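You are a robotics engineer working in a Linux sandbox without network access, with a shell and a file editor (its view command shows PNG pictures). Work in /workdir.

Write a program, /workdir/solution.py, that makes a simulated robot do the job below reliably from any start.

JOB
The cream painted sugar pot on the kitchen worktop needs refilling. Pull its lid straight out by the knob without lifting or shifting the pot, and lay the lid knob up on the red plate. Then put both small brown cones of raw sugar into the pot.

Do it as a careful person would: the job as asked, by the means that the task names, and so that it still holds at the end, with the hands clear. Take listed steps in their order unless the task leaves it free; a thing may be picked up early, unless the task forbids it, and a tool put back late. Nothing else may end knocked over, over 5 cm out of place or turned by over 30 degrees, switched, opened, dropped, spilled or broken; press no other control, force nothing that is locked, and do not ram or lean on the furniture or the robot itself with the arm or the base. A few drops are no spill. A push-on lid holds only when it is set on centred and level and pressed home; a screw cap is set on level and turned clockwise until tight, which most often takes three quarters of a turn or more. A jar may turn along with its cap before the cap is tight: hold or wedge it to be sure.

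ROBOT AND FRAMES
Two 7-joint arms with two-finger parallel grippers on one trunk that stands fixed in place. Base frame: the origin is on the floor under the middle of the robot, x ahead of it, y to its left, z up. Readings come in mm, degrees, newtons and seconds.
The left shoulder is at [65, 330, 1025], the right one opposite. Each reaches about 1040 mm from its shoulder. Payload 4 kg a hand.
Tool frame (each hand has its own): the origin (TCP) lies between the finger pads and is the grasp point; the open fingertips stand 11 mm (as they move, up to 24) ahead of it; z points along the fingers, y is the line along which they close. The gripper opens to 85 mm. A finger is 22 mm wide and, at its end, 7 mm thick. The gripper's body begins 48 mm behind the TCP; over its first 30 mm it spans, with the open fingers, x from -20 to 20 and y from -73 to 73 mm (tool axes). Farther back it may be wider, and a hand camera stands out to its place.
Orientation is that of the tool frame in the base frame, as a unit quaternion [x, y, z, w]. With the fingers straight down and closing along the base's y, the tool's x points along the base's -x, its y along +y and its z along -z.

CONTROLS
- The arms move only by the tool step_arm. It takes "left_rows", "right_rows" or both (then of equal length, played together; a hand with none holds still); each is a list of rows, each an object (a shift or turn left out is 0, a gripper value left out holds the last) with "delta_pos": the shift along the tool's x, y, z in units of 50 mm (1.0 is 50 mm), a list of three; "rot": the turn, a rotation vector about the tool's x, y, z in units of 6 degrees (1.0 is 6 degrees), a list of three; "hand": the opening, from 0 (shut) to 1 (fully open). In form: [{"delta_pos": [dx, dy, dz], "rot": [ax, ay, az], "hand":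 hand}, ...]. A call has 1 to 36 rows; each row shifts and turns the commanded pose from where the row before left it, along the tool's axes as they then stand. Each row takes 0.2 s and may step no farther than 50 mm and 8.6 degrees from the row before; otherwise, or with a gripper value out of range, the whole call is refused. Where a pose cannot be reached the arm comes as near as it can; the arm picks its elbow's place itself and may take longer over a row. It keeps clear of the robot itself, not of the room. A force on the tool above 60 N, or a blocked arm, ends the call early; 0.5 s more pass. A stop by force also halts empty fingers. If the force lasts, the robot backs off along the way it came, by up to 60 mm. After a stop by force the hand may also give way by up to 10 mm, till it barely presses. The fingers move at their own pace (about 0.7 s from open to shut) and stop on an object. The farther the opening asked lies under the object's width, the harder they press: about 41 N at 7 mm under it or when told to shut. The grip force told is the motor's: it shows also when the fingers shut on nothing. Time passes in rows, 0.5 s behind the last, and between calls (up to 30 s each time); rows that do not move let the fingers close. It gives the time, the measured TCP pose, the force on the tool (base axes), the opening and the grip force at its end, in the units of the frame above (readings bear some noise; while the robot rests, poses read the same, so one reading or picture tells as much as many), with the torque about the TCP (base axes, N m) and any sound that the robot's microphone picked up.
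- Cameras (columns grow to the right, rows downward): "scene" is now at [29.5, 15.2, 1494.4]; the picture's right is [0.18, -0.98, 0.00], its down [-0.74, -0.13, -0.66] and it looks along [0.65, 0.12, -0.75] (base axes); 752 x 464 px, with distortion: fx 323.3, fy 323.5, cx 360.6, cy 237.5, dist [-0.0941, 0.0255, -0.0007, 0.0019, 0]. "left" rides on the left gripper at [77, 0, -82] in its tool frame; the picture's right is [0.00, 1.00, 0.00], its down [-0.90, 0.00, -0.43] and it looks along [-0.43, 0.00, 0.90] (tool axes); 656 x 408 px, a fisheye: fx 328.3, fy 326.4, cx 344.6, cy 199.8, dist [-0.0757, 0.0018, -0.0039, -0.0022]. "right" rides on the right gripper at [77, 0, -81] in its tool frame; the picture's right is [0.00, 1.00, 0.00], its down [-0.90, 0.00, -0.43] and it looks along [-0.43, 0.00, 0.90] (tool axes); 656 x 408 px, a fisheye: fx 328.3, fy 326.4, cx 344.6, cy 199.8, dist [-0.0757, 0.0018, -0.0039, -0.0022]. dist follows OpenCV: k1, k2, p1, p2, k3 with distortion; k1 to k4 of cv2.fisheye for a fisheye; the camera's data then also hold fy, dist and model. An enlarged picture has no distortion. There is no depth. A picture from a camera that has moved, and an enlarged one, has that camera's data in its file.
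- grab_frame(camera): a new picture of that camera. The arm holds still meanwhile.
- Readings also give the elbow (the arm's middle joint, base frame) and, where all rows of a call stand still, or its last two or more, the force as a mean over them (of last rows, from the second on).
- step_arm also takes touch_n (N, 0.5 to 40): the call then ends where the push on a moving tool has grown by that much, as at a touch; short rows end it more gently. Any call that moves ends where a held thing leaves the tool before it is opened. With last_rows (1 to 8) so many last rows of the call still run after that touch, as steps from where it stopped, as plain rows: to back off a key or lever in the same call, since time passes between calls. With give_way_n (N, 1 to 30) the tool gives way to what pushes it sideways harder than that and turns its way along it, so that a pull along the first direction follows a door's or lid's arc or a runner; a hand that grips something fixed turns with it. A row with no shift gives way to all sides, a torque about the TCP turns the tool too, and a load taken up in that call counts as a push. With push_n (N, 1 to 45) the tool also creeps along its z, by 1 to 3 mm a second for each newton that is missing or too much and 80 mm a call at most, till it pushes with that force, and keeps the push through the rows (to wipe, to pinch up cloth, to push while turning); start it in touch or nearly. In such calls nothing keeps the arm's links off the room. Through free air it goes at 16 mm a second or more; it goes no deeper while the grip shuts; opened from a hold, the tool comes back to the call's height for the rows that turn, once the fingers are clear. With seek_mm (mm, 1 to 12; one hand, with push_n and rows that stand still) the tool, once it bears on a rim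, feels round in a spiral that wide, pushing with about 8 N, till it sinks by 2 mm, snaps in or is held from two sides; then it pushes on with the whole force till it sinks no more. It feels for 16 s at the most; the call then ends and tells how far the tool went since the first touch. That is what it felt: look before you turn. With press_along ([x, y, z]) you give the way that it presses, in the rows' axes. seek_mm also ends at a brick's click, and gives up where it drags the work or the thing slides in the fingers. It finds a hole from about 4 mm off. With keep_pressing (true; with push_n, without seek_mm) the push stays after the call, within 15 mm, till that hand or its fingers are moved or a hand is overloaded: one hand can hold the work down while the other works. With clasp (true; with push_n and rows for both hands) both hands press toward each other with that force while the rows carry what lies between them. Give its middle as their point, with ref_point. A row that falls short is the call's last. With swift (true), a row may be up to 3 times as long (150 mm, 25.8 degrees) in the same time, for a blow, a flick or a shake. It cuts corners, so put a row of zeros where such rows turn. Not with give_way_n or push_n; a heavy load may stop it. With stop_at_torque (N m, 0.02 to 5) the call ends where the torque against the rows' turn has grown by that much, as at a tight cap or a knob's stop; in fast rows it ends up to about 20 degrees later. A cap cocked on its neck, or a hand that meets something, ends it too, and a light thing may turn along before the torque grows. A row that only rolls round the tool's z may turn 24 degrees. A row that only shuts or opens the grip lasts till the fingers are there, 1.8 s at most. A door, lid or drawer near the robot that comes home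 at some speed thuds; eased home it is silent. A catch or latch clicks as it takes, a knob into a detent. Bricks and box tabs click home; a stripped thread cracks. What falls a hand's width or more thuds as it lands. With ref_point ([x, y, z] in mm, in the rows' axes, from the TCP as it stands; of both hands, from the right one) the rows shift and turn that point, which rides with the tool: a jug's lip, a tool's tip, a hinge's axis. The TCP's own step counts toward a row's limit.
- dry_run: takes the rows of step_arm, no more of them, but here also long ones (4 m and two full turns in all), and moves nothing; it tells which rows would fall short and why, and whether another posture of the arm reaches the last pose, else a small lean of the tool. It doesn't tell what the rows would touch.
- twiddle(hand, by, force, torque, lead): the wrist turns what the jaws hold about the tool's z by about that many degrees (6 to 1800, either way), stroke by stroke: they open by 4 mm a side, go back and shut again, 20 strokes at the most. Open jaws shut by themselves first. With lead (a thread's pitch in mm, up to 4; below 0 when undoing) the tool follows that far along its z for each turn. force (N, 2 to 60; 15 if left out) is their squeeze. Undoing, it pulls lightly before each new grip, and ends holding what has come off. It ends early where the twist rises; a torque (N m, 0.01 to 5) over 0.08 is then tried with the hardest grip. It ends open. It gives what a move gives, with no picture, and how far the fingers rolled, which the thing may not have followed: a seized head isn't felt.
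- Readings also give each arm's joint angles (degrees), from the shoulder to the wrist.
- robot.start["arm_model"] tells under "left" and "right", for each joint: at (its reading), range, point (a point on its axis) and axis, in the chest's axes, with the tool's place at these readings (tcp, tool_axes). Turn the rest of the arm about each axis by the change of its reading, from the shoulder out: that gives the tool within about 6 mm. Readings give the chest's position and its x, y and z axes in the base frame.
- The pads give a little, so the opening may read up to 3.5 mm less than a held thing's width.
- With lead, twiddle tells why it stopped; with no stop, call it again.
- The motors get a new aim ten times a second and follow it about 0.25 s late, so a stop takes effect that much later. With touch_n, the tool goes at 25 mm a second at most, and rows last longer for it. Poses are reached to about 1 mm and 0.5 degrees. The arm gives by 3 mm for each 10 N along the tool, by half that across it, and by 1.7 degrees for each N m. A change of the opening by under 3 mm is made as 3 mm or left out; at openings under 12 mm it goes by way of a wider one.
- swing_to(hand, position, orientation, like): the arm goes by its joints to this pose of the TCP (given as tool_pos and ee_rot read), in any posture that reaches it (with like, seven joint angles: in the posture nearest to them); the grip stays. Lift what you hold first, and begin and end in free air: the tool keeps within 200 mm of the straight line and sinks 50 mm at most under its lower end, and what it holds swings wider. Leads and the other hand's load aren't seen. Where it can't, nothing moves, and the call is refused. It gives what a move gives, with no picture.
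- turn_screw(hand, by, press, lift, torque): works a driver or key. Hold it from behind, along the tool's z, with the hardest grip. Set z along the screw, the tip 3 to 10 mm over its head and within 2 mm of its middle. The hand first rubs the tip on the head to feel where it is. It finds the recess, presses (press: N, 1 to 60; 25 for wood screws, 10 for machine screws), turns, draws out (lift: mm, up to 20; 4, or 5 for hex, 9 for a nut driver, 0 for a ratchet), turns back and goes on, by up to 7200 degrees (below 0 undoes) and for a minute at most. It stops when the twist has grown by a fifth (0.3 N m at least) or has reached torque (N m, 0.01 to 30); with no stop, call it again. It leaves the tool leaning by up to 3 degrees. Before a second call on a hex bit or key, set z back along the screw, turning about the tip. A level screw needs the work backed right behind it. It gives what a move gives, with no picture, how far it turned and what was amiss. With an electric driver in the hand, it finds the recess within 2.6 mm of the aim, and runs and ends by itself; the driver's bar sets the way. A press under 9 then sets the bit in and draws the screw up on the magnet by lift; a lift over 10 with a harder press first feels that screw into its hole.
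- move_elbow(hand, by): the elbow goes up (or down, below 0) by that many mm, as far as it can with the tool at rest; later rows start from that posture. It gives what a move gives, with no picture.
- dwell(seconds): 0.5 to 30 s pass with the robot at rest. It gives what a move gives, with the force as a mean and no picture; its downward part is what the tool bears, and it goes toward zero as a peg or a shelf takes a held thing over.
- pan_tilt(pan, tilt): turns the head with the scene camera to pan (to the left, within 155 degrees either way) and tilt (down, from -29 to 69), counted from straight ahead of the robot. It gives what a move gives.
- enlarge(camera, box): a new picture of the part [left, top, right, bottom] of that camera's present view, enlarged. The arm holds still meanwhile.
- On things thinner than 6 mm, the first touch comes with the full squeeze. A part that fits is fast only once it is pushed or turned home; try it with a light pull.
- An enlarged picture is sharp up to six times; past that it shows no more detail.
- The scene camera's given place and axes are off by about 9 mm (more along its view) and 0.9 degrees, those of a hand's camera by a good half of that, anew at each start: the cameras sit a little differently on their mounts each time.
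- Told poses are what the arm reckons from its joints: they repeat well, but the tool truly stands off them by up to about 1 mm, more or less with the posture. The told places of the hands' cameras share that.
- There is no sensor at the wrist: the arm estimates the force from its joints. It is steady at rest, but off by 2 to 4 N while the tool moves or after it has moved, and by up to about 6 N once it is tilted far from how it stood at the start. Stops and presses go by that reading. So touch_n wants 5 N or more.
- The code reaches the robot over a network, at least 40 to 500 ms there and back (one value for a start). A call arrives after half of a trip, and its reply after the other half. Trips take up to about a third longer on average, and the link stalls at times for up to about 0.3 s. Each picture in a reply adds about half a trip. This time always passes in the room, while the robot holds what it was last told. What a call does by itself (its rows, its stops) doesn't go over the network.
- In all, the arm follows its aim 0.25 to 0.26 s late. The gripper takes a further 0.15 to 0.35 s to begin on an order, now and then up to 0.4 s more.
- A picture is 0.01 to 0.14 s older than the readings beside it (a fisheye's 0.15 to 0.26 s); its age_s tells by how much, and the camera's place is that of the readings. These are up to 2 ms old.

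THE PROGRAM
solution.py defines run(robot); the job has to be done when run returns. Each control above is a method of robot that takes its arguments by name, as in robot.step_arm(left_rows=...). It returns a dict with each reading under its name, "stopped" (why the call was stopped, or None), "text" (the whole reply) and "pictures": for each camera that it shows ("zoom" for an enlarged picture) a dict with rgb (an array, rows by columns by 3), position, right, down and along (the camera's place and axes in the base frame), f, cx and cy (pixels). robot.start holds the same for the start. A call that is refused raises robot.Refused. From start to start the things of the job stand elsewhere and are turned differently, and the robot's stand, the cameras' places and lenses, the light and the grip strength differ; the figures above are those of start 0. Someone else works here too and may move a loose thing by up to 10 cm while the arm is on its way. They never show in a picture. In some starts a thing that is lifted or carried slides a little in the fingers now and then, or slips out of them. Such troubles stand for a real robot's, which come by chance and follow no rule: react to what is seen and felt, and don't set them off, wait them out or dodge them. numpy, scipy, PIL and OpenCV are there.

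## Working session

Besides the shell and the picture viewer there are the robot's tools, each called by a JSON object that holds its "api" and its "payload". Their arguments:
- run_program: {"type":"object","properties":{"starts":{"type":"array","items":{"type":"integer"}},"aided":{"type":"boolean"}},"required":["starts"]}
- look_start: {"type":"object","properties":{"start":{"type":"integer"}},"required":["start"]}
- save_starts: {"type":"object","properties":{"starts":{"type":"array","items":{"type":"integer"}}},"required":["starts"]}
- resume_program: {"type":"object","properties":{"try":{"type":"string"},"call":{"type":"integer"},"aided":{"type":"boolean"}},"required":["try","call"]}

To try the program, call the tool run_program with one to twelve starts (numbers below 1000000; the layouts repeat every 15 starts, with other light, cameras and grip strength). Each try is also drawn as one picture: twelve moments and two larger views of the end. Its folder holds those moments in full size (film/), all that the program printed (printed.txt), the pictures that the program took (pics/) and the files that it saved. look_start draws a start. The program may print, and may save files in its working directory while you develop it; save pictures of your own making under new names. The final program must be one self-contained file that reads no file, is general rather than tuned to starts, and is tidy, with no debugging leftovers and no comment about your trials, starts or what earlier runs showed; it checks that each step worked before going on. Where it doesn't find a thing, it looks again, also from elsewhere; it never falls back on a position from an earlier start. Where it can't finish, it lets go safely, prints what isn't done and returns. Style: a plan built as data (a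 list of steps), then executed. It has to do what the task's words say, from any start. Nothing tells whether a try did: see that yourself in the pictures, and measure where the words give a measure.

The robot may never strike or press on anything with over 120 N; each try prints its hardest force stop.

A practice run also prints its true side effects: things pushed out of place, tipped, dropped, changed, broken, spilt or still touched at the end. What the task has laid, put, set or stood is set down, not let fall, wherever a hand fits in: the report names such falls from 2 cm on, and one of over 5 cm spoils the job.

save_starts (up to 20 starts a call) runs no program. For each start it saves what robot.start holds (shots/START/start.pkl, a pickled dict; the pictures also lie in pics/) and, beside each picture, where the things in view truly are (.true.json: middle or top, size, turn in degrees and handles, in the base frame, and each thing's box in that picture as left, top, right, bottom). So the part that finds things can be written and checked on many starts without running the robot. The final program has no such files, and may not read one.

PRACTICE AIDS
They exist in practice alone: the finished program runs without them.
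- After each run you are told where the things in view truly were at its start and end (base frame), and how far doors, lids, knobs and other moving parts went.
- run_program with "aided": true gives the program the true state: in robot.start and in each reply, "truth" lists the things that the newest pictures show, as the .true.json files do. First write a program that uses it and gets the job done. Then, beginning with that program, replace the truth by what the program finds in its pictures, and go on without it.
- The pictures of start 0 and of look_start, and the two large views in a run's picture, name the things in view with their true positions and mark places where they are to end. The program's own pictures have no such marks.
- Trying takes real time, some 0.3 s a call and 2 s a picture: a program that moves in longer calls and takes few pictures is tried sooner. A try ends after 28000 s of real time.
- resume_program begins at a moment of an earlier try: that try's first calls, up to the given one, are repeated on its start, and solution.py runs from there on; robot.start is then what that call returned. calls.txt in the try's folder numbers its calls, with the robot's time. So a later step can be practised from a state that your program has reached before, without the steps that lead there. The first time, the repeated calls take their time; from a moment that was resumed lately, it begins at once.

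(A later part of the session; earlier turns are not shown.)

```bash
cd /workdir; ls; ls dev; wc -l dev/p1_see.py dev/p2_do.py dev/p3_dbg.py; cat dev/mk.sh; cat dev/p1_see.py
```

```text
dev
pics
runs
shots
solution.py
start0
base.py
c1.py
c2.py
data.py
e1.py
e2.py
e3.py
e4.py
e5.py
ev.py
ev1.py
ev2.py
ev3.py
ev4.py
ev5.py
ev6.py
events.py
f1.py
f2.py
f3.py
geo.py
k1.py
k2.py
k3.py
k4.py
lg.py
m1.py
mk.sh
mont.py
p1_see.py
p2_do.py
p3_dbg.py
quiet.py
t1.py
t2.py
t3.py
v1.py
vis.py
x1.py
  312 dev/p1_see.py
  580 dev/p2_do.py
   51 dev/p3_dbg.py
  943 total
cd /workdir/dev
if [ "$1" = dbg ]; then cat p1_see.py p2_do.py p3_dbg.py $2 > ../solution.py; else cat p1_see.py p2_do.py > ../solution.py; fi
python3 -m py_compile ../solution.py && echo built; rm -rf ../__pycache__
"""Refill the sugar pot: lid onto the red plate, then both sugar cones into the pot.

Lengths are in mm and angles in degrees, in the robot's base frame unless said otherwise.
Things are found by matching the outlines of their known shapes to the pictures.
"""
import math
from collections import namedtuple

import cv2
import numpy as np
from scipy.spatial.transform import Rotation

UP = np.array([0.0, 0.0, 1.0])
WORKTOP = 910.0                     # height of the kitchen's worktop
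HEADROOM = WORKTOP + 435            # the wrist stays below this under the wall cabinet
CAMERA = np.array([77.0, 0, -82])   # the hand camera's nominal place in the tool frame
FULL, AJAR = 85.0, 46.0             # openings of the gripper
TIP = 24.0                          # the fingertips' lead over the TCP when they hold a small thing
WRIST = np.array([0, 0, -310.0])    # the wrist in the tool frame
SHOULDERS = {'left': np.array([65.0, 330, 1025]), 'right': np.array([65.0, -330, 1025])}

# ---------------------------------------------------------------- the things

# A colour is a range of log(red / green), a range of log(blue / green) and a least green.
RED = ((0.8, 3.0), (-0.7, 0.2), 0)
CREAM = ((-0.2, 0.14), (-0.6, -0.05), 45)
BROWN = ((0.17, 0.55), (-0.8, -0.3), 12)
PINK = ((0.35, 0.85), (-0.17, 0.17), 40)
TEAL = ((-0.9, -0.14), (-0.35, 0.1), 40)

# A turned solid. profile: (radius, height, weight of that ring's edge) from bottom to top;
# body: (radius, height) of rings that show its colour; least: the least score of a match.
Shape = namedtuple('Shape', 'profile body colour least')
PLATE = Shape([(0, 15, 0), (99, 15, 0), (99, 17, 1), (70, 6, 0.6), (0, 6, 0)],
              [(63, 6), (82, 11)], RED, 0.22)
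SHUT_POT = Shape([(0, 0, 0), (31, 0, 1), (51.5, 40, 1), (40, 87, 0), (44.4, 93, 0), (44.4, 95, 1),
                  (10.9, 118, 0), (10.9, 129, 1), (8.85, 132, 1), (0, 132, 0)],
                 [(20, 15), (38, 45), (30, 95)], CREAM, 0.3)
OPEN_POT = Shape([(0, 91, 0), (43.6, 91, 0), (43.6, 92, 1), (35.3, 88, 1), (35.2, 87, 0), (0, 87, 0)],
                 [(39.5, 90)], CREAM, 0.38)
LID = Shape([(0, 0, 0), (44.4, 0, 0), (44.4, 3, 1), (10.9, 26, 0), (10.9, 37, 1.5), (8.85, 40, 3), (0, 40, 0)],
            [(20, 20), (36, 9)], CREAM, 0.28)
CONE = Shape([(0, -18, 0), (16.7, -18, 1), (10.8, 18, 1.5), (0, 18, 0)],
             [(11, -12), (7, 14)], BROWN, 0.48)
TUB = Shape([(0, 150, 0), (75, 150, 1), (75, 162, 1), (0, 162, 0)], [(30, 162), (62, 162)], PINK, 0.2)
BOTTLE = Shape([(0, 0, 0), (42, 0, 1), (42, 210, 0), (0, 210, 0)], [(24, 8), (24, 30), (24, 160)], TEAL, 0.1)

# pose: the place of the shape's origin and the direction of its axis, six numbers.
Match = namedtuple('Match', 'pose score')


def unit(v):
    return v / (np.linalg.norm(v, axis=-1, keepdims=True) + 1e-9)


def heading(angle):
    return np.array([math.cos(math.radians(angle)), math.sin(math.radians(angle)), 0.0])


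def bearing(v):
    return math.degrees(math.atan2(v[1], v[0]))


def at(point, z):
    return np.array([point[0], point[1], z], float)


def apart(a, b):
    return math.hypot(a[0] - b[0], a[1] - b[1])


# ---------------------------------------------------------------- seeing

class Picture:
    """A picture with its camera; eye, if given, replaces the camera's told place."""

    def __init__(self, data, eye=None, shrink=1):
        self.rgb = np.asarray(data['rgb'], np.float32)
        if shrink != 1:
            self.rgb = cv2.resize(self.rgb, None, fx=1 / shrink, fy=1 / shrink, interpolation=cv2.INTER_AREA)
        self.eye = np.array(data['position'] if eye is None else eye, float)
        self.axes = np.array([data['right'], data['down'], data['along']], float)
        self.focal = np.array([data['f'], data.get('fy', data['f'])]) / shrink
        self.middle = (np.array([data['cx'], data['cy']]) + 0.5) / shrink - 0.5
        self.model, self.dist = data.get('model'), data.get('dist')
        self.smooth = cv2.GaussianBlur(self.rgb, (0, 0), 0.8)
        self.fields = {}

    def project(self, points):
        local = (points - self.eye) @ self.axes.T
        xy, z, k = local[..., :2], local[..., 2:], self.dist
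        if self.model == 'fisheye':
            r = np.linalg.norm(xy, axis=-1, keepdims=True) + 1e-9
            t = np.minimum(np.arctan2(r, z), 1.4)
            t2 = t * t
            xy = xy / r * t * (1 + t2 * (k[0] + t2 * (k[1] + t2 * (k[2] + t2 * k[3]))))
        else:
            xy = np.clip(xy / np.maximum(z, 1e-3), -5, 5)
            if k is not None:
                a, b = xy[..., :1], xy[..., 1:]
                r2 = a * a + b * b
                skew = [2 * k[2] * a * b + k[3] * (r2 + 2 * a * a), k[2] * (r2 + 2 * b * b) + 2 * k[3] * a * b]
                xy = xy * (1 + r2 * (k[0] + r2 * (k[1] + r2 * k[4]))) + np.concatenate(skew, -1)
        return xy * self.focal + self.middle

    def pixel_size(self, point):
        return np.linalg.norm(point - self.eye) / self.focal[0]

    def sample(self, field, pixels):
        flat = np.clip(pixels.reshape(-1, 2), -10, 5000).astype(np.float32)
        grid = np.pad(flat, ((0, -len(flat) % 512), (0, 0))).reshape(-1, 512, 2)
        values = cv2.remap(field, grid, None, cv2.INTER_LINEAR).reshape((-1,) + field.shape[2:])
        return values[:len(flat)].reshape(pixels.shape[:-1] + field.shape[2:])

    def mask(self, colour):
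        if colour not in self.fields:
            (r0, r1), (b0, b1), least = colour
            red, green, blue = cv2.split(np.log(self.smooth + 4))
            r, b = red - green, blue - green
            inside = (r > r0) & (r < r1) & (b > b0) & (b < b1) & (self.smooth[..., 1] > least)
            self.fields[colour] = inside.astype(np.float32)
        return self.fields[colour]

    def edges(self, spread):
        """Each edge's doubled angle as a vector, the longer the sharper it stands out from its surroundings."""
        if 0 not in self.fields:
            red, green, blue = cv2.split(np.log(self.smooth + 12))
            layers = cv2.merge([(red + green + blue) / 3, 2.5 * (red - green), 1.75 * (blue - green)])
            gx, gy = cv2.Scharr(layers, -1, 1, 0) / 32, cv2.Scharr(layers, -1, 0, 1) / 32
            energy = (gx * gx + gy * gy).sum(-1) + 1e-12
            strength = np.sqrt(energy)
            sharp = np.tanh(strength / (cv2.GaussianBlur(strength, (0, 0), 4) + 0.01) / 1.5)
            doubled = np.dstack([(gx * gx - gy * gy).sum(-1), (2 * gx * gy).sum(-1)])
            self.fields[0] = doubled * (sharp / energy)[..., None]
        if spread not in self.fields:
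            self.fields[spread] = cv2.GaussianBlur(self.fields[0], (0, 0), spread)
        return self.fields[spread]

    def edge_score(self, points, tangents, weights, spread):
        """How well edges of the picture run along the given curves, for each set of curves."""
        pixels = self.project(points)
        du, dv = np.moveaxis(unit(self.project(points + tangents) - pixels), -1, 0)
        edge = self.sample(self.edges(spread), pixels)
        along = edge[..., 0] * (dv * dv - du * du) - edge[..., 1] * 2 * du * dv
        return (along * weights).sum(-1) / (weights.sum(-1) + 1e-9)


def spokes(poses, eye, count):
    """Directions round each pose's axis, counted from the side of the eye: outward and along the ring."""
    origin, axis = poses[:, :3], unit(poses[:, 3:])
    sideways = unit(np.cross(axis, eye - origin + 1e-3))
    toward = np.cross(sideways, axis)
    angles = np.arange(count)[:, None] * 2 * np.pi / count
    cos, sin = np.cos(angles), np.sin(angles)
    return cos * toward[:, None] + sin * sideways[:, None], cos * sideways[:, None] - sin * toward[:, None]


def outline(shape, poses, eye, count):
    """Points, tangents and weights of the rings and flanks that a shape shows to the eye."""
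    radius, height, weight = np.array(shape.profile, float).T
    rise, inward = np.diff(height), -np.diff(radius)
    origin, axis = poses[:, :3], unit(poses[:, 3:])
    outward, around = spokes(poses, eye, count)
    above = ((eye - origin) * axis).sum(-1, keepdims=True)
    beside = ((eye - origin)[:, None] * outward).sum(-1)
    facing = [rise[i] * (beside - radius[i]) + inward[i] * (above - height[i]) > 0 for i in range(len(rise))]
    parts = []
    for i in np.flatnonzero(weight):
        convex = rise[i - 1] * inward[i] > inward[i - 1] * rise[i]
        seen = facing[i - 1] | facing[i] if convex else facing[i - 1] & facing[i]
        parts.append(((origin + height[i] * axis)[:, None] + radius[i] * outward, around,
                      seen * weight[i] * 2 * np.pi * radius[i] / count))
    shares = np.linspace(0.1, 0.9, count // 5)[:, None]
    for i in np.flatnonzero(rise > 8):
        cos = np.clip((radius[i] - inward[i] * (above - height[i]) / rise[i]) / (beside[:, :1] + 1e-6), -1, 1)
        for side in (-1, 1):
            out = cos * outward[:, 0] + side * np.sqrt(1 - cos * cos) * around[:, 0]
            foot, flank = origin + height[i] * axis + radius[i] * out, rise[i] * axis - inward[i] * out
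            length = (abs(cos) < 1) * np.linalg.norm(np.cross(flank, unit(foot - eye)), axis=-1, keepdims=True)
            parts.append((foot[:, None] + shares * flank[:, None], unit(flank)[:, None].repeat(len(shares), 1),
                          length.repeat(len(shares), 1) / len(shares)))
    return [np.concatenate(part, 1) for part in zip(*parts)]


def colour_share(picture, shape, poses):
    origin, axis = poses[:, None, :3], unit(poses[:, None, 3:])
    outward, _ = spokes(poses, picture.eye, 8)
    points = np.concatenate([origin + h * axis + r * outward for r, h in shape.body], 1)
    return picture.sample(picture.mask(shape.colour), picture.project(points)).mean(-1)


def rate(picture, shape, poses, spread, count=48):
    """The score of each pose: its outline's fit, times the share of its body that has the right colour."""
    scores = np.zeros(len(poses))
    for first in range(0, len(poses), 5000):
        share = colour_share(picture, shape, poses[first:first + 5000])
        chosen = np.flatnonzero(share > 0.3)
        if len(chosen):
            curves = outline(shape, poses[first + chosen], picture.eye, count)
            scores[first + chosen] = share[chosen] * picture.edge_score(*curves, spread)
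    return scores


def lattice(*ranges):
    return np.stack(np.meshgrid(*ranges, indexing='ij'), -1).reshape(-1, len(ranges))


def climb(score, start, steps):
    """Pattern search for the best score(values, spread), from blurred edges to sharp ones."""
    best = np.array(start, float)
    moves = lattice(*[(0, -step, step) if step else (0,) for step in steps])
    for spread, scale in ((3, 2), (1.5, 1), (0.8, 0.5), (0.8, 0.25)):
        for _ in range(15):
            scores = score(best + moves * scale, spread)
            best = best + moves[np.argmax(scores)] * scale
            if np.argmax(scores) == 0:
                break
    return Match(best, float(scores.max()))


def refine(picture, shape, pose, lift=0.0, tilt=0.0):
    """Fit a pose sideways, and in height and tilt where steps for those are given."""
    step = picture.pixel_size(pose[:3])
    best = climb(lambda poses, spread: rate(picture, shape, poses, spread), pose, (step, step, lift, tilt, tilt, 0))
    return Match(np.r_[best.pose[:3], unit(best.pose[3:])], best.score)


def search(picture, shape, centre, reach, axes=(UP,), count=1, lift=0.0, tilt=0.0):
    """The best matches of a shape at the height of centre and within reach of it, the best first."""
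    pixel = picture.pixel_size(centre)
    step = max(2.5 * pixel, min(reach / 60, 2.5))
    line = np.arange(-(reach // step), reach // step + 1) * step
    places = lattice(line, line, [0])
    places = places[np.linalg.norm(places, axis=1) <= reach] + centre
    poses = np.concatenate([np.c_[places, np.tile(axis, (len(places), 1))] for axis in axes])
    scores = rate(picture, shape, poses, round(0.6 * step / pixel, 1), 20)
    matches = []
    while len(matches) < count + 2 and scores.max() > 0:
        pose = poses[np.argmax(scores)]
        scores[np.linalg.norm(poses[:, :3] - pose[:3], axis=1) < 20] = 0
        matches.append(refine(picture, shape, pose, lift, tilt))
    return best_apart(matches, shape)[:count]


def best_apart(matches, shape):
    """The matches that are good enough, the best first, without those that overlap a better one."""
    kept = []
    for match in sorted(matches, key=lambda match: -match.score):
        if match.score >= shape.least and all(apart(match.pose, other.pose) > 24 for other in kept):
            kept.append(match)
    return kept


def find(pictures, shape, centre, reach):
    """The place of an upright shape on the worktop by its best match in the pictures, or None."""
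    matches = [match for picture in pictures for match in search(picture, shape, at(centre, WORKTOP), reach)]
    return best_apart(matches, shape)[0].pose[:3] if matches else None


def find_cones(picture, centre, reach, ground):
    """The poses of the cones, standing or lying, that rest at the height ground within reach of centre."""
    lying = [0.987 * heading(angle) - 0.162 * UP for angle in range(0, 360, 20)]
    matches = search(picture, CONE, at(centre, ground + 18), reach, count=2)
    matches += search(picture, CONE, at(centre, ground + 13.8), reach, lying, count=2, tilt=0.03)
    return [match.pose for match in best_apart(matches, CONE)]


def find_lid(picture, places):
    """The pose of the lid, knob up though maybe tilted, near one of the places (centre, reach), or None."""
    axes = [UP] + [unit(UP + 0.3 * heading(angle)) for angle in range(0, 360, 60)]
    for centre, reach in places:
        for match in search(picture, LID, centre, reach, axes, lift=1.0, tilt=0.02):
            level = match.pose[5] > math.cos(math.radians(4)) and abs(match.pose[2] - centre[2]) < 6
            if not level:
                return match.pose
            sight = match.pose[:3] - picture.eye
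            resting = picture.eye + sight * (centre[2] - picture.eye[2]) / sight[2]
            return refine(picture, LID, np.r_[resting, UP]).pose
    return None


def sugar_area(picture, pot):
    """How many square millimetres of the pot's mouth show something browner than its wall."""
    line = np.arange(-32.0, 33.0)
    mouth = lattice(line, line, [0])
    mouth = mouth[np.linalg.norm(mouth, axis=1) < 32] + pot + 87 * UP
    rgb = picture.sample(cv2.GaussianBlur(picture.rgb, (0, 0), 1.5), picture.project(mouth))
    redness = np.log((rgb[:, 0] + 2) / (rgb[:, 1] + 2))
    return int((redness > np.percentile(redness, 35) + 0.24).sum())


def camera_mount(shots):
    """The hand camera's place in the tool frame, from the edges of the fully open fingers, or None.

    shots: (picture, tool rotation) of pictures taken with the fingers fully open.
    """
    y, z = FULL / 2, 10.5
    edges = [((11, y + 1, z), (11, y + 6.5, z), 4), ((11, y + 7, z - 1), (11, y + 7, z - 36), 8),
             ((8, y, z), (-8, y, z), 6), ((-11, y, z - 4), (-11, y, z - 34), 8),
             ((11, y + 2, z - 37.5), (11, y + 6.5, z - 37.5), 3), ((11, y + 1.4, z - 2), (11, y + 1.4, z - 36), 6)]
    lines = [np.linspace(a, b, n) * [1, side, 1] for a, b, n in edges for side in (1, -1)]
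    points = np.concatenate(lines)
    tangents = np.concatenate([unit(np.gradient(line, axis=0)) for line in lines])

    def score(mounts, spread):
        return np.mean([picture.edge_score(picture.eye + (points - mounts[:, None]) @ rot.as_matrix().T,
                                           rot.apply(tangents), np.ones(len(points)), spread)
                        for picture, rot in shots], axis=0)

    mounts = CAMERA + lattice(np.arange(-16, 17), np.arange(-16, 17), np.arange(-22, 23, 2))
    best = climb(score, mounts[np.argmax(score(mounts, 1.5))], (0.5, 0.5, 0.5))
    return best.pose if best.score > 0.25 else None
```

```bash
cd /workdir; cat dev/p2_do.py
```

```text
# ---------------------------------------------------------------- moving

Pose = namedtuple('Pose', 'pos rot')
# An upright cylinder that the hand keeps away from.
Obstacle = namedtuple('Obstacle', 'centre radius top')


class Trouble(Exception):
    """An action did not work."""


class Slipped(Trouble):
    """The held thing has left the fingers."""


def leaning(azimuth, lean, roll=0):
    """Fingers down and tipped by lean toward azimuth, the camera on that side unless rolled."""
    return Rotation.from_euler('ZYZ', [azimuth, 180 - lean, 180 + roll], degrees=True)


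def tips_at(point, rot):
    return Pose(point - rot.apply([0, 0, TIP]), rot)


def backed(pose, by):
    return Pose(pose.pos - pose.rot.apply([0, 0, by]), pose.rot)


def raised(pose, by):
    return Pose(pose.pos + by * UP, pose.rot)


def between(start, end, step, turn):
    """Evenly spaced poses after start up to end, no more than step and turn apart."""
    shift, twist = end.pos - start.pos, (start.rot.inv() * end.rot).as_rotvec()
    count = max(1, math.ceil(np.linalg.norm(shift) / step), math.ceil(math.degrees(np.linalg.norm(twist)) / turn))
    return [Pose(start.pos + shift * share, start.rot * Rotation.from_rotvec(twist * share))
            for share in np.arange(1, count + 1) / count]


def trace(start, stops, step, turn=6):
    poses = [start]
    for stop in stops:
        poses += between(poses[-1], stop, step, turn)
    return poses


def hand_hull(opening):
    """Corner points of fingers, gripper body, camera and wrist in the tool frame."""
    half = opening / 2
    both_sides = [(11, half + 7, 23), (11, half + 14, 0), (14, half + 31, -26), (14, 68, -48), (14, 68, -85),
                  (40, 30, -110), (33, 33, -150), (33, 33, -200), (40, 40, -250), (40, 40, -300)]
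    one_side = [(62, 17, -84), (95, 17, -72), (105, 17, -105), (88, 47, -150), (-60, 17, -115)]
    points = np.array(both_sides + [(-x, y, z) for x, y, z in both_sides] + one_side, float)
    return np.r_[points, points * [1, -1, 1]]


def clearance(poses, hull, obstacles):
    points = np.concatenate([pose.pos + pose.rot.apply(hull) for pose in poses])
    gaps = [np.maximum(np.linalg.norm(points[:, :2] - centre[:2], axis=1) - radius, points[:, 2] - top).min()
            for centre, radius, top in obstacles]
    return min(gaps, default=1000.0)


class Arm:
    """One arm with its gripper and its hand camera."""

    def __init__(self, robot, side):
        self.robot, self.side, self.shoulder = robot, side, SHOULDERS[side]
        self.mount = CAMERA
        self.holding = False
        self.read(robot.start)

    def read(self, reply):
        self.pose = Pose(np.array(reply[self.side + '_tool_pos'], float), Rotation.from_quat(reply[self.side + '_ee_rot']))
        self.width = reply[self.side + '_width']

    def play(self, rows, **options):
        """Play rows; tell whether a touch ended them, and raise Trouble at any other stop."""
        for first in range(0, len(rows), 36):
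            reply = self.robot.step_arm(**{self.side + '_rows': rows[first:first + 36]}, **options)
            self.read(reply)
            stopped = reply['stopped']
            if self.holding and (self.width < 12 or 'left the tool' in (stopped or '')):
                self.holding = False
                raise Slipped('it slipped out of the fingers')
            if stopped and 'as much as was asked' in stopped:
                return True
            if stopped:
                raise Trouble(stopped)
        return False

    def move(self, *stops, step=30, opening=None, **options):
        poses = trace(self.pose, stops, step)
        rows = [{'delta_pos': (a.rot.inv().apply(b.pos - a.pos) / 50).tolist(),
                 'rot': ((a.rot.inv() * b.rot).as_rotvec(degrees=True) / 6).tolist()}
                for a, b in zip(poses, poses[1:] + poses[-1:])]
        if opening is not None:
            rows[0]['hand'] = opening / FULL
        touched = self.play(rows, **options)
        if not touched and np.linalg.norm(self.pose.pos - stops[-1].pos) > 12:
            raise Trouble('the arm fell short of its aim')

    def ease(self, goal, slack):
        """Creep toward goal until within slack of it or held up by something; tell whether it got there."""
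        for _ in range(4):
            before = self.pose.pos
            self.move(goal, step=4, touch_n=5)
            if np.linalg.norm(self.pose.pos - goal.pos) <= slack:
                return True
            if np.linalg.norm(self.pose.pos - before) < 2.5:
                break
        return False

    def swing(self, goal):
        """Go to a pose in free air in the posture with the elbow up and the wrist unrolled."""
        turn = bearing(goal.pos - self.shoulder) * (-1 if self.side == 'left' else 1)
        reply = self.robot.swing_to(hand=self.side, position=goal.pos.tolist(), orientation=goal.rot.as_quat().tolist(),
                                    like=[turn, 10, 0, 100, 0, 50, 0])
        self.read(reply)
        if reply['stopped']:
            raise Trouble(reply['stopped'])

    def grip(self, least, most):
        self.play([{'hand': 0.0}])
        if not least <= self.width <= most:
            self.release(AJAR)
            raise Trouble('the fingers did not get a proper hold')
        self.holding = True

    def release(self, opening):
        self.holding = False
        self.play([{'hand': opening / FULL}])

    def park(self):
        self.move(Pose(np.array([320.0, self.shoulder[1] * 0.9, max(self.pose.pos[2], WORKTOP + 290)]), self.pose.rot))

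    def eye(self):
        return self.pose.pos + self.pose.rot.apply(self.mount)

    def look(self):
        return Picture(self.robot.grab_frame(camera=self.side)['pictures'][self.side], self.eye())

    def close_up(self, picture, centre, reach):
        """An enlargement of what lies within reach of centre in the present picture, or None if out of view."""
        pixels = picture.project(centre + reach * np.array([heading(angle) for angle in range(0, 360, 30)]))
        size = picture.rgb.shape[1::-1]
        low, high = np.clip(pixels.min(0), 0, size), np.clip(pixels.max(0), 0, size)
        if (high - low).min() < 50:
            return None
        data = self.robot.enlarge(camera=self.side, box=[int(v) for v in (*low, *high)])['pictures']['zoom']
        return Picture(data, self.eye(), shrink=max(1.0, 0.5 * data['f'] / np.linalg.norm(centre - self.eye())))

    def strain(self, pose):
        """By how much a pose overstretches or cramps the arm, or takes the wrist too near the wall cabinet."""
        wrist = pose.pos + pose.rot.apply(WRIST)
        reach = np.linalg.norm(wrist - self.shoulder)
        return max(0, reach - 710) + max(0, 300 - reach) / 2 + max(0, wrist[2] - HEADROOM)


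# ---------------------------------------------------------------- the job

def lid_grip(lid, azimuth, lean):
    """The tool pose that pinches the knob of a lid in the given pose."""
    tilt = Rotation.from_rotvec(unit(np.cross(UP, lid[3:])) * math.acos(min(1.0, lid[5])))
    return tips_at(lid[:3] + tilt.apply(31.7 * UP + 6 * heading(azimuth)), tilt * leaning(azimuth, lean))


def cone_grip(cone, rot):
    """The tool pose that pinches a standing cone by its upper half, or a lying one round its waist."""
    if cone[5] > 0.7:
        return tips_at(cone[:3] + 1.5 * UP, rot)
    x, y, z = rot.as_matrix()[2]
    depth = max(0.0, 11.3 - 11 * abs(x) - 26 * abs(y))
    return tips_at(cone[:3] + rot.apply([0, 0, depth / -z]), rot)


class Job:
    """What is known of the things, and the actions of the plan."""

    def __init__(self, robot):
        self.robot = robot
        self.arms = {side: Arm(robot, side) for side in SHOULDERS}
        self.arm = None
        self.pot = self.plate = self.lid = None
        self.clutter = []
        self.cones = []         # poses of the cones known to be on the worktop
        self.cones_left = 2
        self.sugar_seen = 0     # brown area in the pot's mouth at the last look
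        self.load = None        # hull of the held thing in the tool frame
        self.taken_at = None    # tool pose at which it was taken
        self.grip_lean = None

    # ------------------------------------------------------------ places and ways

    def centre(self):
        return np.mean([place for place in (self.pot, self.plate) if place is not None], axis=0)

    def ground(self, point):
        return WORKTOP + 6 if apart(point, self.plate) < 75 else WORKTOP

    def obstacles(self, but=()):
        things = {'clutter': self.clutter, 'cones': [Obstacle(cone, 19, cone[2] + 18) for cone in self.cones]}
        if self.pot is not None:
            things['pot'] = [Obstacle(self.pot, 52, WORKTOP + 65), Obstacle(self.pot, 45, WORKTOP + 92)]
        if self.plate is not None:
            things['plate'] = [Obstacle(self.plate, 100, WORKTOP + 17)]
        if self.lid is not None and not self.arm.holding:
            things['lid'] = [Obstacle(self.lid, 45, self.lid[2] + 14), Obstacle(self.lid, 25, self.lid[2] + 40)]
        return [obstacle for name, group in things.items() if name not in but for obstacle in group]

    def hull(self):
        return np.r_[hand_hull(self.arm.width), self.load] if self.arm.holding else hand_hull(AJAR)

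    def choose(self, point, pose_for, leans, but=(), rolls=(0,), cost=lambda pose: 0):
        """The (azimuth, lean, roll) with which pose_for gives the roomiest and easiest pose near point."""
        ahead, hull, obstacles = bearing(point[:3] - self.arm.shoulder), hand_hull(AJAR), self.obstacles(but)
        options = []
        for turn, lean, roll in lattice(np.arange(-90, 91, 10), leans, rolls):
            pose = pose_for(ahead + turn, lean, roll)
            way_in = [pose, backed(pose, 20), backed(pose, 45)]
            room = clearance(way_in, hull, obstacles)
            effort = 0.3 * abs(turn) + abs(lean - leans[0]) + 0.4 * abs(roll) + cost(pose)
            effort += 5 * max(map(self.arm.strain, way_in)) + 2 * max(0, 25 - room) + 10 * max(0, 6 - room)
            options.append((effort, room, (ahead + turn, lean, roll)))
        _, room, best = min(options)
        if room < -6:
            raise Trouble('there is no room for the hand')
        return best

    def travel(self, goal, preferred=(), opening=None):
        """Go to goal by the first way that keeps clear of the things, else by the one with the most room."""
        start, hull, obstacles = self.arm.pose, self.hull(), self.obstacles()
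        height = min(max(start.pos[2], goal.pos[2]), WORKTOP + 165)
        upper, lower = (start, goal) if start.pos[2] > goal.pos[2] else (goal, start)
        over = Pose(at(lower.pos, max(height, lower.pos[2])), upper.rot)
        ways = [*preferred, [], [over]]
        for detour, angle in lattice([60, 120], np.arange(0, 360, 45)):
            aside = Pose(at((start.pos + goal.pos) / 2 + detour * heading(angle), over.pos[2]), upper.rot)
            if self.arm.strain(aside) < 20:
                ways.append([over, aside] if lower is start else [aside, over])
        enough = min(15, clearance([start, goal], hull, obstacles) - 1)
        way = max(ways, key=lambda way: min(enough, clearance(trace(start, [*way, goal], 15), hull, obstacles)))
        self.arm.move(*way, goal, step=20 if self.arm.holding else 30, opening=opening)

    def viewpoint(self, aside, tip_down=0):
        """A pose high before the worktop from which the hand camera overlooks it."""
        azimuth, far = bearing(self.centre() - self.arm.shoulder), apart(self.centre(), self.arm.shoulder)
        out = max(far - 290, 290)
        rot = leaning(azimuth, np.clip(25.5 + math.degrees(math.atan2(far - 150 - out, 390)), 22, 45) - tip_down)
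        eye = at(self.arm.shoulder + out * heading(azimuth) + aside * heading(azimuth + 90), WORKTOP + 390)
        return Pose(eye - rot.apply(CAMERA), rot)

    def viewpoints(self):
        """Take the hand to one overlooking pose after another, and give the picture from each."""
        for aside, tip_down in ((70, 0), (-70, 0), (0, 15), (170, 0), (-170, 0)):
            self.travel(self.viewpoint(aside, tip_down), opening=None if self.arm.holding else FULL)
            yield self.arm.look()

    def hover(self, point, behind, height, leans):
        """Take the hand to a pose behind and above point, from which its camera looks down on it."""
        def pose_for(azimuth, lean, _):
            return Pose(at(point, height) - behind * heading(azimuth), leaning(azimuth, lean))
        self.travel(pose_for(*self.choose(point, lambda *way: backed(pose_for(*way), -20), leans, but=['lid', 'pot'])),
                    opening=AJAR)
        return self.arm.look()

    def relocate(self, shape, place):
        """Where a thing that stood at place is now: seen from here, else from the overlooking poses."""
        found = find([self.arm.look()], shape, place, 130)
        if found is not None:
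            return found
        for picture in self.viewpoints():
            found = find([picture], shape, place, 250)
            if found is not None:
                return found
        raise Trouble('the pot or the plate is out of sight')

    # ------------------------------------------------------------ finding the work

    def find_work(self):
        """Find pot or plate with the head camera, and pick the arm on that side."""
        pan, tilt = self.robot.start['head pan, tilt']
        pictures = [Picture(self.robot.start['pictures']['scene'])]
        for turn in (0, 40, -40, 80, -80, None):
            ahead = np.array([400.0, 0, 0])
            self.pot, self.plate = find(pictures, SHUT_POT, ahead, 1000), find(pictures, PLATE, ahead, 1000)
            if self.pot is not None or self.plate is not None:
                break
            if turn is None:
                raise Trouble('neither pot nor plate is in sight')
            for arm in self.arms.values():
                arm.park()
            self.robot.pan_tilt(pan=pan + turn, tilt=tilt)
            pictures = [Picture(self.robot.grab_frame(camera='scene')['pictures']['scene'])]
        arm, spare = sorted(self.arms.values(), key=lambda arm: apart(arm.shoulder, self.centre()))
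        spare.park()
        self.arm = arm
        arm.swing(self.viewpoint(70))

    def survey(self):
        """Place the hand camera by the fingers in its pictures, then find pot, plate and the tall things."""
        shots = []
        for picture in self.viewpoints():
            shots.append((picture, self.arm.pose))
            mount = camera_mount([(picture, pose.rot) for picture, pose in shots]) if len(shots) > 1 else None
            if mount is None:
                continue
            self.arm.mount = mount
            for picture, pose in shots:
                picture.eye = pose.pos + pose.rot.apply(mount)
            pictures = [picture for picture, _ in shots]
            pot, plate = (find(pictures, shape, self.centre(), 400) for shape in (SHUT_POT, PLATE))
            if pot is None or plate is None:
                continue
            self.pot, self.plate, self.lid = pot, plate, np.r_[pot + 92 * UP, UP]
            tall = [(find(pictures, shape, pot, 500), radius, WORKTOP + height)
                    for shape, radius, height in ((TUB, 79, 162), (BOTTLE, 52, 275))]
            self.clutter = [Obstacle(*thing) for thing in tall if thing[0] is not None]
            return
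        raise Trouble('pot and plate were not both found')

    # ------------------------------------------------------------ taking hold

    def pinch(self, pose, thing, shape, widths):
        """Close in on a thing from just above it and grip it."""
        if not self.arm.ease(pose, 3):
            raise Trouble('the fingers met something on the way down')
        self.arm.grip(*widths)
        rims, _ = spokes(thing[None], self.arm.eye(), 12)
        points = np.concatenate([thing[:3] + h * thing[3:] + r * rims[0] for r, h, _ in shape.profile])
        self.load, self.taken_at = pose.rot.inv().apply(points - pose.pos), pose

    def let_go(self):
        """Set down whatever is held, where it was taken, and draw the hand back from the things."""
        if self.arm.holding:
            self.travel(raised(self.taken_at, 25))
            self.arm.ease(Pose(at(self.taken_at.pos, WORKTOP + TIP), self.taken_at.rot), 1)
            self.arm.release(AJAR)
        if self.arm.pose.pos[2] < WORKTOP + 145:
            self.arm.move(backed(self.arm.pose, 45), step=12)

    # ------------------------------------------------------------ the lid

    def lid_places(self):
        """Where the lid may rest: on the pot, on the plate or on the worktop, the likeliest first."""
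        places = [(self.pot + 92 * UP, 130), (self.plate + 6 * UP, 70), (at(self.lid, WORKTOP), 200)]
        return sorted(places, key=lambda place: abs(place[0][2] - self.lid[2]))

    def see_lid(self):
        """Find the lid from close by, looking for it from farther off where it is not there."""
        for _ in range(4):
            picture = self.hover(self.lid, 65, max(self.lid[2] + 78, WORKTOP + 150), (32, 36, 40))
            lid = find_lid(picture, self.lid_places())
            if lid is None:
                lids = (find_lid(picture, self.lid_places()) for picture in self.viewpoints())
                lid = next((lid for lid in lids if lid is not None), None)
                if lid is None:
                    raise Trouble('the lid is nowhere to be seen with its knob up')
                self.lid = lid
                continue
            moved, self.lid = apart(lid, self.lid), lid
            if moved < 30:
                return picture
        raise Trouble('the lid does not stay in its place')

    def take_lid(self):
        self.see_lid()
        if self.lid[2] > WORKTOP + 80 and apart(self.lid, self.pot) > 25:
            self.pot = at(self.lid, WORKTOP)
        but = ['lid', 'pot'] if self.lid[2] > WORKTOP + 60 else ['lid', 'plate']
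        azimuth, lean, _ = self.choose(self.lid, lambda a, l, _: lid_grip(self.lid, a, l), (31, 35, 39), but)
        self.travel(backed(lid_grip(self.lid, azimuth, lean), 28))
        lid = find_lid(self.arm.look(), [(at(self.lid, self.lid[2]), 12)])
        if lid is None or apart(lid, self.lid) > 5:
            raise Trouble('the lid has moved')
        self.lid, self.grip_lean = lid, lean
        self.pinch(lid_grip(lid, azimuth, lean), lid, LID, (18, 26))
        self.arm.move(raised(self.arm.pose, 26), step=6)

    def lay_lid(self):
        def resting():
            lid = np.r_[self.plate + 6 * UP, UP]
            way = self.choose(lid, lambda a, l, _: lid_grip(lid, a, l), (self.grip_lean,), ['plate'])
            return lid_grip(lid, *way[:2])
        try:
            for _ in range(3):
                start, above = self.arm.pose, raised(resting(), 30)
                clear = Pose(start.pos + 110 * unit(at(above.pos - start.pos, 0)), above.rot)
                self.travel(above, [[clear]] if start.pos[2] > WORKTOP + 120 else [])
                plate = self.relocate(PLATE, self.plate)
                moved, self.plate = apart(plate, self.plate), plate
                if moved < 8 and self.arm.pose.pos[2] < above.pos[2] + 10:
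                    break
            else:
                raise Trouble('the plate does not stay in its place')
            rest = resting()
            self.arm.move(raised(rest, 18), step=8)
            self.arm.ease(raised(rest, -6), 10)
        except Slipped:
            below = self.arm.pose.pos
            self.lid = np.r_[at(below, WORKTOP + 92 if apart(below, self.pot) < 45 else self.ground(below)), UP]
            raise
        if self.arm.pose.pos[2] > rest.pos[2] + 14:
            raise Trouble('the lid met something above the plate')
        self.arm.release(AJAR)
        self.lid = np.r_[self.plate + 6 * UP, UP]
        self.arm.move(backed(self.arm.pose, 35), step=10)

    def lid_is_laid(self):
        plate = find([self.see_lid()], PLATE, self.plate, 130)
        self.plate = self.plate if plate is None else plate
        level = self.lid[5] > math.cos(math.radians(8)) and self.lid[2] < WORKTOP + 20
        return plate is not None and level and apart(self.lid, plate) < 25

    def check_lid(self):
        if not self.lid_is_laid():
            raise Trouble('the lid does not lie level in the plate')

    def keep_lid(self):
        if not self.lid_is_laid():
            self.take_lid()
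            self.lay_lid()
            self.check_lid()

    # ------------------------------------------------------------ the cones

    def scan(self, picture, centre, reach):
        """The cones outside the pot within reach of centre, from an enlargement of the present picture."""
        near = self.arm.close_up(picture, at(centre, WORKTOP + 18), reach + 28)
        if near is None:
            return []
        return [cone for cone in find_cones(near, centre, reach, self.ground(centre)) if apart(cone, self.pot) > 45]

    def note(self, cones):
        self.cones = cones + [old for old in self.cones if all(apart(old, cone) > 24 for cone in cones)]

    def find_cones(self):
        """Search the worktop piece by piece until the cones that are still out are known."""
        if len(self.cones) >= self.cones_left:
            return
        azimuth = bearing(self.pot - self.arm.shoulder)
        pieces = [self.pot - near * heading(azimuth) + aside * heading(azimuth + 90)
                  for aside in (0, 200, -200) for near in (170, 370, -30)]
        for picture in self.viewpoints():
            for piece in pieces:
                spots = piece + lattice([-80, -40, 0, 40, 80], [-80, -40, 0, 40, 80], [0])
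                if picture.sample(picture.mask(BROWN), picture.project(spots)).mean() > 0.1:
                    self.note(self.scan(picture, piece, 142))
                if len(self.cones) >= self.cones_left:
                    return
        if not self.cones:
            raise Trouble('no cone is in sight')

    def take_cone(self):
        self.cones.sort(key=lambda cone: apart(cone, self.pot))
        expected = self.cones[0]
        picture = self.hover(expected, 65, WORKTOP + 150, (25, 30, 35))
        seen = self.scan(picture, expected, 125)
        del self.cones[0]
        self.note(seen)
        if not seen:
            raise Trouble('the cone is not where it was')
        cone = min(seen, key=lambda cone: apart(cone, expected))
        self.cones = [other for other in self.cones if other is not cone]
        try:
            if cone[5] > 0.7:
                way = self.choose(cone, lambda *way: cone_grip(cone, leaning(*way)), (25, 18, 12, 32, 38))
            else:
                def askew(pose):
                    jaws = pose.rot.apply([0, 1, 0])
                    return 200 * abs(jaws @ cone[3:]) + 120 * abs(jaws[2])
                way = self.choose(cone, lambda *way: cone_grip(cone, leaning(*way)), (15, 8, 0, 22, 30),
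                                  rolls=(0, -25, 25, -50, 50), cost=askew)
            rot = leaning(*way)
            self.travel(backed(cone_grip(cone, rot), 45))
            again = self.scan(self.arm.look(), cone, 14)
            if not again or apart(again[0], cone) > 4 or again[0][3:] @ cone[3:] < 0.9:
                raise Trouble('the cone has moved')
            cone = again[0]
            self.pinch(cone_grip(cone, rot), cone, CONE, (20, 37))
            self.arm.move(raised(self.arm.pose, 18), step=6)
        except Trouble:
            self.cones.append(cone)
            raise

    def carry_cone(self):
        """Carry the cone low to the pot, lift it over the rim and lower it into the neck."""
        for _ in range(3):
            def entry(azimuth, lean, _):
                return Pose(self.pot + 87 * UP, leaning(azimuth, lean))
            azimuth, lean, _ = self.choose(self.pot, entry, (25, 30, 35), ['pot'])
            start, rot = self.arm.pose, leaning(azimuth, lean)
            before = Pose(at(self.pot - 80 * heading(azimuth), WORKTOP + 152), rot)
            low = self.pot + min(125, apart(start.pos, self.pot)) * unit(at(start.pos - self.pot, 0))
            ways = [[Pose(at(low, start.pos[2] + 5), rot)], [Pose(at(low, start.pos[2] + 5), rot), Pose(at(low, before.pos[2]), rot)]]
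            self.travel(before, ways if start.pos[2] < WORKTOP + 100 else [])
            pot = self.relocate(OPEN_POT, self.pot)
            moved, self.pot = apart(pot, self.pot), pot
            if moved < 6 and np.linalg.norm(self.arm.pose.pos - before.pos) < 15:
                break
        else:
            raise Trouble('the pot does not stay in its place')
        neck = entry(azimuth, lean, 0)
        self.arm.move(Pose(at(self.pot - 20 * heading(azimuth), before.pos[2]), rot), backed(neck, 58), step=12)
        self.arm.ease(backed(neck, 30), 3)
        if not self.arm.ease(backed(neck, -1), 16):
            self.arm.move(backed(neck, 70), step=10)
            raise Trouble('the cone did not go into the pot')

    def put_cone(self):
        try:
            self.carry_cone()
            self.arm.release(self.arm.width + 4.5)
        except Trouble as trouble:
            if isinstance(trouble, Slipped) and apart(self.arm.pose.pos, self.pot) < 60:
                return
            self.cones.append(np.r_[at(self.taken_at.pos if self.arm.holding else self.arm.pose.pos, WORKTOP + 18), UP])
            raise

    def check_pot(self):
        """Draw the fingers out of the pot and see that it holds more sugar than before."""
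        self.arm.move(backed(self.arm.pose, max(1, WORKTOP + 135 - self.arm.pose.pos[2])), step=10)
        picture = self.hover(self.pot, 50, WORKTOP + 152, (25, 30, 35))
        pot = find([picture], OPEN_POT, self.pot, 130)
        if pot is None:
            raise Trouble('the pot is out of sight')
        self.pot = pot
        area = sugar_area(self.arm.close_up(picture, pot + 90 * UP, 50), pot)
        if area < self.sugar_seen + 60:
            raise Trouble('no new cone shows in the pot')
        self.sugar_seen, self.cones_left = area, self.cones_left - 1

    def withdraw(self):
        self.let_go()
        self.travel(self.viewpoint(0), opening=FULL)


# ---------------------------------------------------------------- the plan

# A step's actions run in order; after trouble the hand lets go safely and the step begins anew.
Step = namedtuple('Step', 'name actions tries')
CONE_ACTIONS = [Job.find_cones, Job.take_cone, Job.put_cone, Job.check_pot]
PLAN = [
    Step('find the pot and the plate', [Job.find_work, Job.survey], 2),
    Step('lay the lid on the plate', [Job.take_lid, Job.lay_lid, Job.check_lid], 8),
    Step('put the first cone into the pot', CONE_ACTIONS, 10),
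    Step('put the second cone into the pot', CONE_ACTIONS, 10),
    Step('see that the lid still lies on the plate', [Job.keep_lid], 3),
    Step('take the hand clear', [Job.withdraw], 2),
]


def attempt(job, name, actions):
    """Run actions in order; tell whether all of them worked."""
    try:
        for action in actions:
            action(job)
    except (Trouble, job.robot.Refused) as trouble:
        print(f'{name}: {trouble}')
        return False
    return True


def run(robot):
    job = Job(robot)
    for index, step in enumerate(PLAN):
        for _ in range(step.tries):
            if attempt(job, step.name, step.actions):
                break
            if job.arm:
                attempt(job, 'let go', [Job.let_go])
        else:
            if job.arm:
                attempt(job, 'take the hand clear', [Job.withdraw])
            print('Not done:', '; '.join(step.name for step in PLAN[index:]))
            return
    print('Done: the lid lies on the plate and both cones are in the pot.')
```

```bash
cd /workdir; cat dev/p3_dbg.py; cat dev/lg.py; cat dev/x1.py; ls runs
```

```text
import builtins, pickle, time, traceback
_log = open('log.txt', 'w'); _keep = []
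np.set_printoptions(precision=1, suppress=True, linewidth=200)
def log(*a): builtins.print(*a, file=_log, flush=True)
def print(*a): log('PRINT', *a); builtins.print(*a)
_truth = {}
class _Proxy:
    def __init__(s, r): s._r = r; s.start = r.start; s.Refused = r.Refused
    def __getattr__(s, n):
        f = getattr(s._r, n)
        def g(**kw):
            r = f(**kw)
            if 'left_tool_pos' in r:
                log('  ', n, len(kw.get('left_rows', [])), 't', r['t'], 'pos', r['left_tool_pos'], 'F', r['left_force'], 'w', r['left_width'], 'g', r['left_grip_force'], 'J', [round(v) for v in r['left_joint angles']], r['stopped'] or '')
            else:
                T = [(t['name'].split()[-1], t['centre'], t.get('tilt')) for t in r.get('truth', []) if 'sugar' in t['name'] or 'plate' in t['name']]
                log('  ', n, len(_keep), kw.get('box', ''), T if n == 'grab_frame' else '')
                r = dict(r); r['eye'] = _job[0].arm.eye() if _job and _job[0].arm else None; _keep.append(r)
            return r
        return g
_job = []
def _wrap(name):
    f = globals()[name]
    def g(*a, **k):
        t = time.process_time(); r = f(*a, **k)
        log('    ', name, '->', r, '%.1fs' % (time.process_time() - t)); return r
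    globals()[name] = g
for _n in ('find', 'find_cones', 'find_lid', 'sugar_area', 'camera_mount'): _wrap(_n)
_ba = best_apart
def best_apart(m, s):
    if s in (CONE, LID) and m: log('       scores', ' '.join('%.2f%s' % (x.score, '' if x.pose[5] > .7 else 'L') for x in sorted(m, key=lambda x: -x.score)))
    return _ba(m, s)
_ch = Job.choose
def _choose(self, *a, **k):
    r = _ch(self, *a, **k); log('     choose', np.array(r) - [bearing(a[0] - self.arm.shoulder), 0, 0] if len(a[0]) == 3 else np.array(r) - [bearing(a[0][:3] - self.arm.shoulder), 0, 0]); return r
Job.choose = _choose
_at = attempt
def attempt(job, name, actions):
    _job[:] = [job]
    def w(f):
        def g(j): log('==', f.__name__); return f(j)
        return g
    return _at(job, name, [w(f) for f in actions])
_run = run
def run(robot):
    t = time.process_time()
    try: _run(_Proxy(robot))
    except Exception: log(traceback.format_exc()); raise
    finally: log('CPU', time.process_time() - t); pickle.dump([robot.start] + _keep, open('keep2.pkl', 'wb'))
import sys,re,ast
# compact log: lg.py run [from] [to]
L=open('/workdir/runs/'+sys.argv[1]+'/log.txt').read().splitlines()
a=int(sys.argv[2]) if len(sys.argv)>2 else 0; b=int(sys.argv[3]) if len(sys.argv)>3 else len(L)
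prev=set()
for i,l in enumerate(L[:b]):
    if 'grab_frame' in l and '[' in l:
        T=[(n,tuple(int(v) for v in c),t) for n,c,t in ast.literal_eval(l[l.index('['):])]
        l=l[:l.index('[')]+' '.join('%s%s%s'%(n,list(c),'/%s'%t if t else '') for n,c,t in T if (n,c,t) not in prev); prev|=set(T)
    l=re.sub(r' J \[.*?\]','',l); l=re.sub(r'\s+',' ',l).replace('array','').replace('step_arm','sa').replace('the force on the tool changed by as much as was asked','TOUCH').replace('(left hand)','')
    if i>=a: print(i,l[:150])

def _carry(self):
    azimuth = bearing(self.pot - self.arm.shoulder); rot = leaning(azimuth, 25)
    self.travel(Pose(at(self.pot - 80 * heading(azimuth), WORKTOP + 152), rot))
    self.arm.move(Pose(at(self.pot - 12 * heading(azimuth), WORKTOP + 152), rot))
Job.carry_cone = _carry
002_start0
003_start0
004_start0
005_start1
005_start10
005_start2
006_start11
006_start12
006_start13
006_start14
006_start15
006_start3
006_start4
006_start5
006_start6
006_start7
006_start8
006_start9
007_start10
007_start12
007_start14
007_start15
007_start6
008_start0
009_start1
009_start10
009_start12
009_start13
009_start14
009_start15
009_start6
009_start8
010_start0
```

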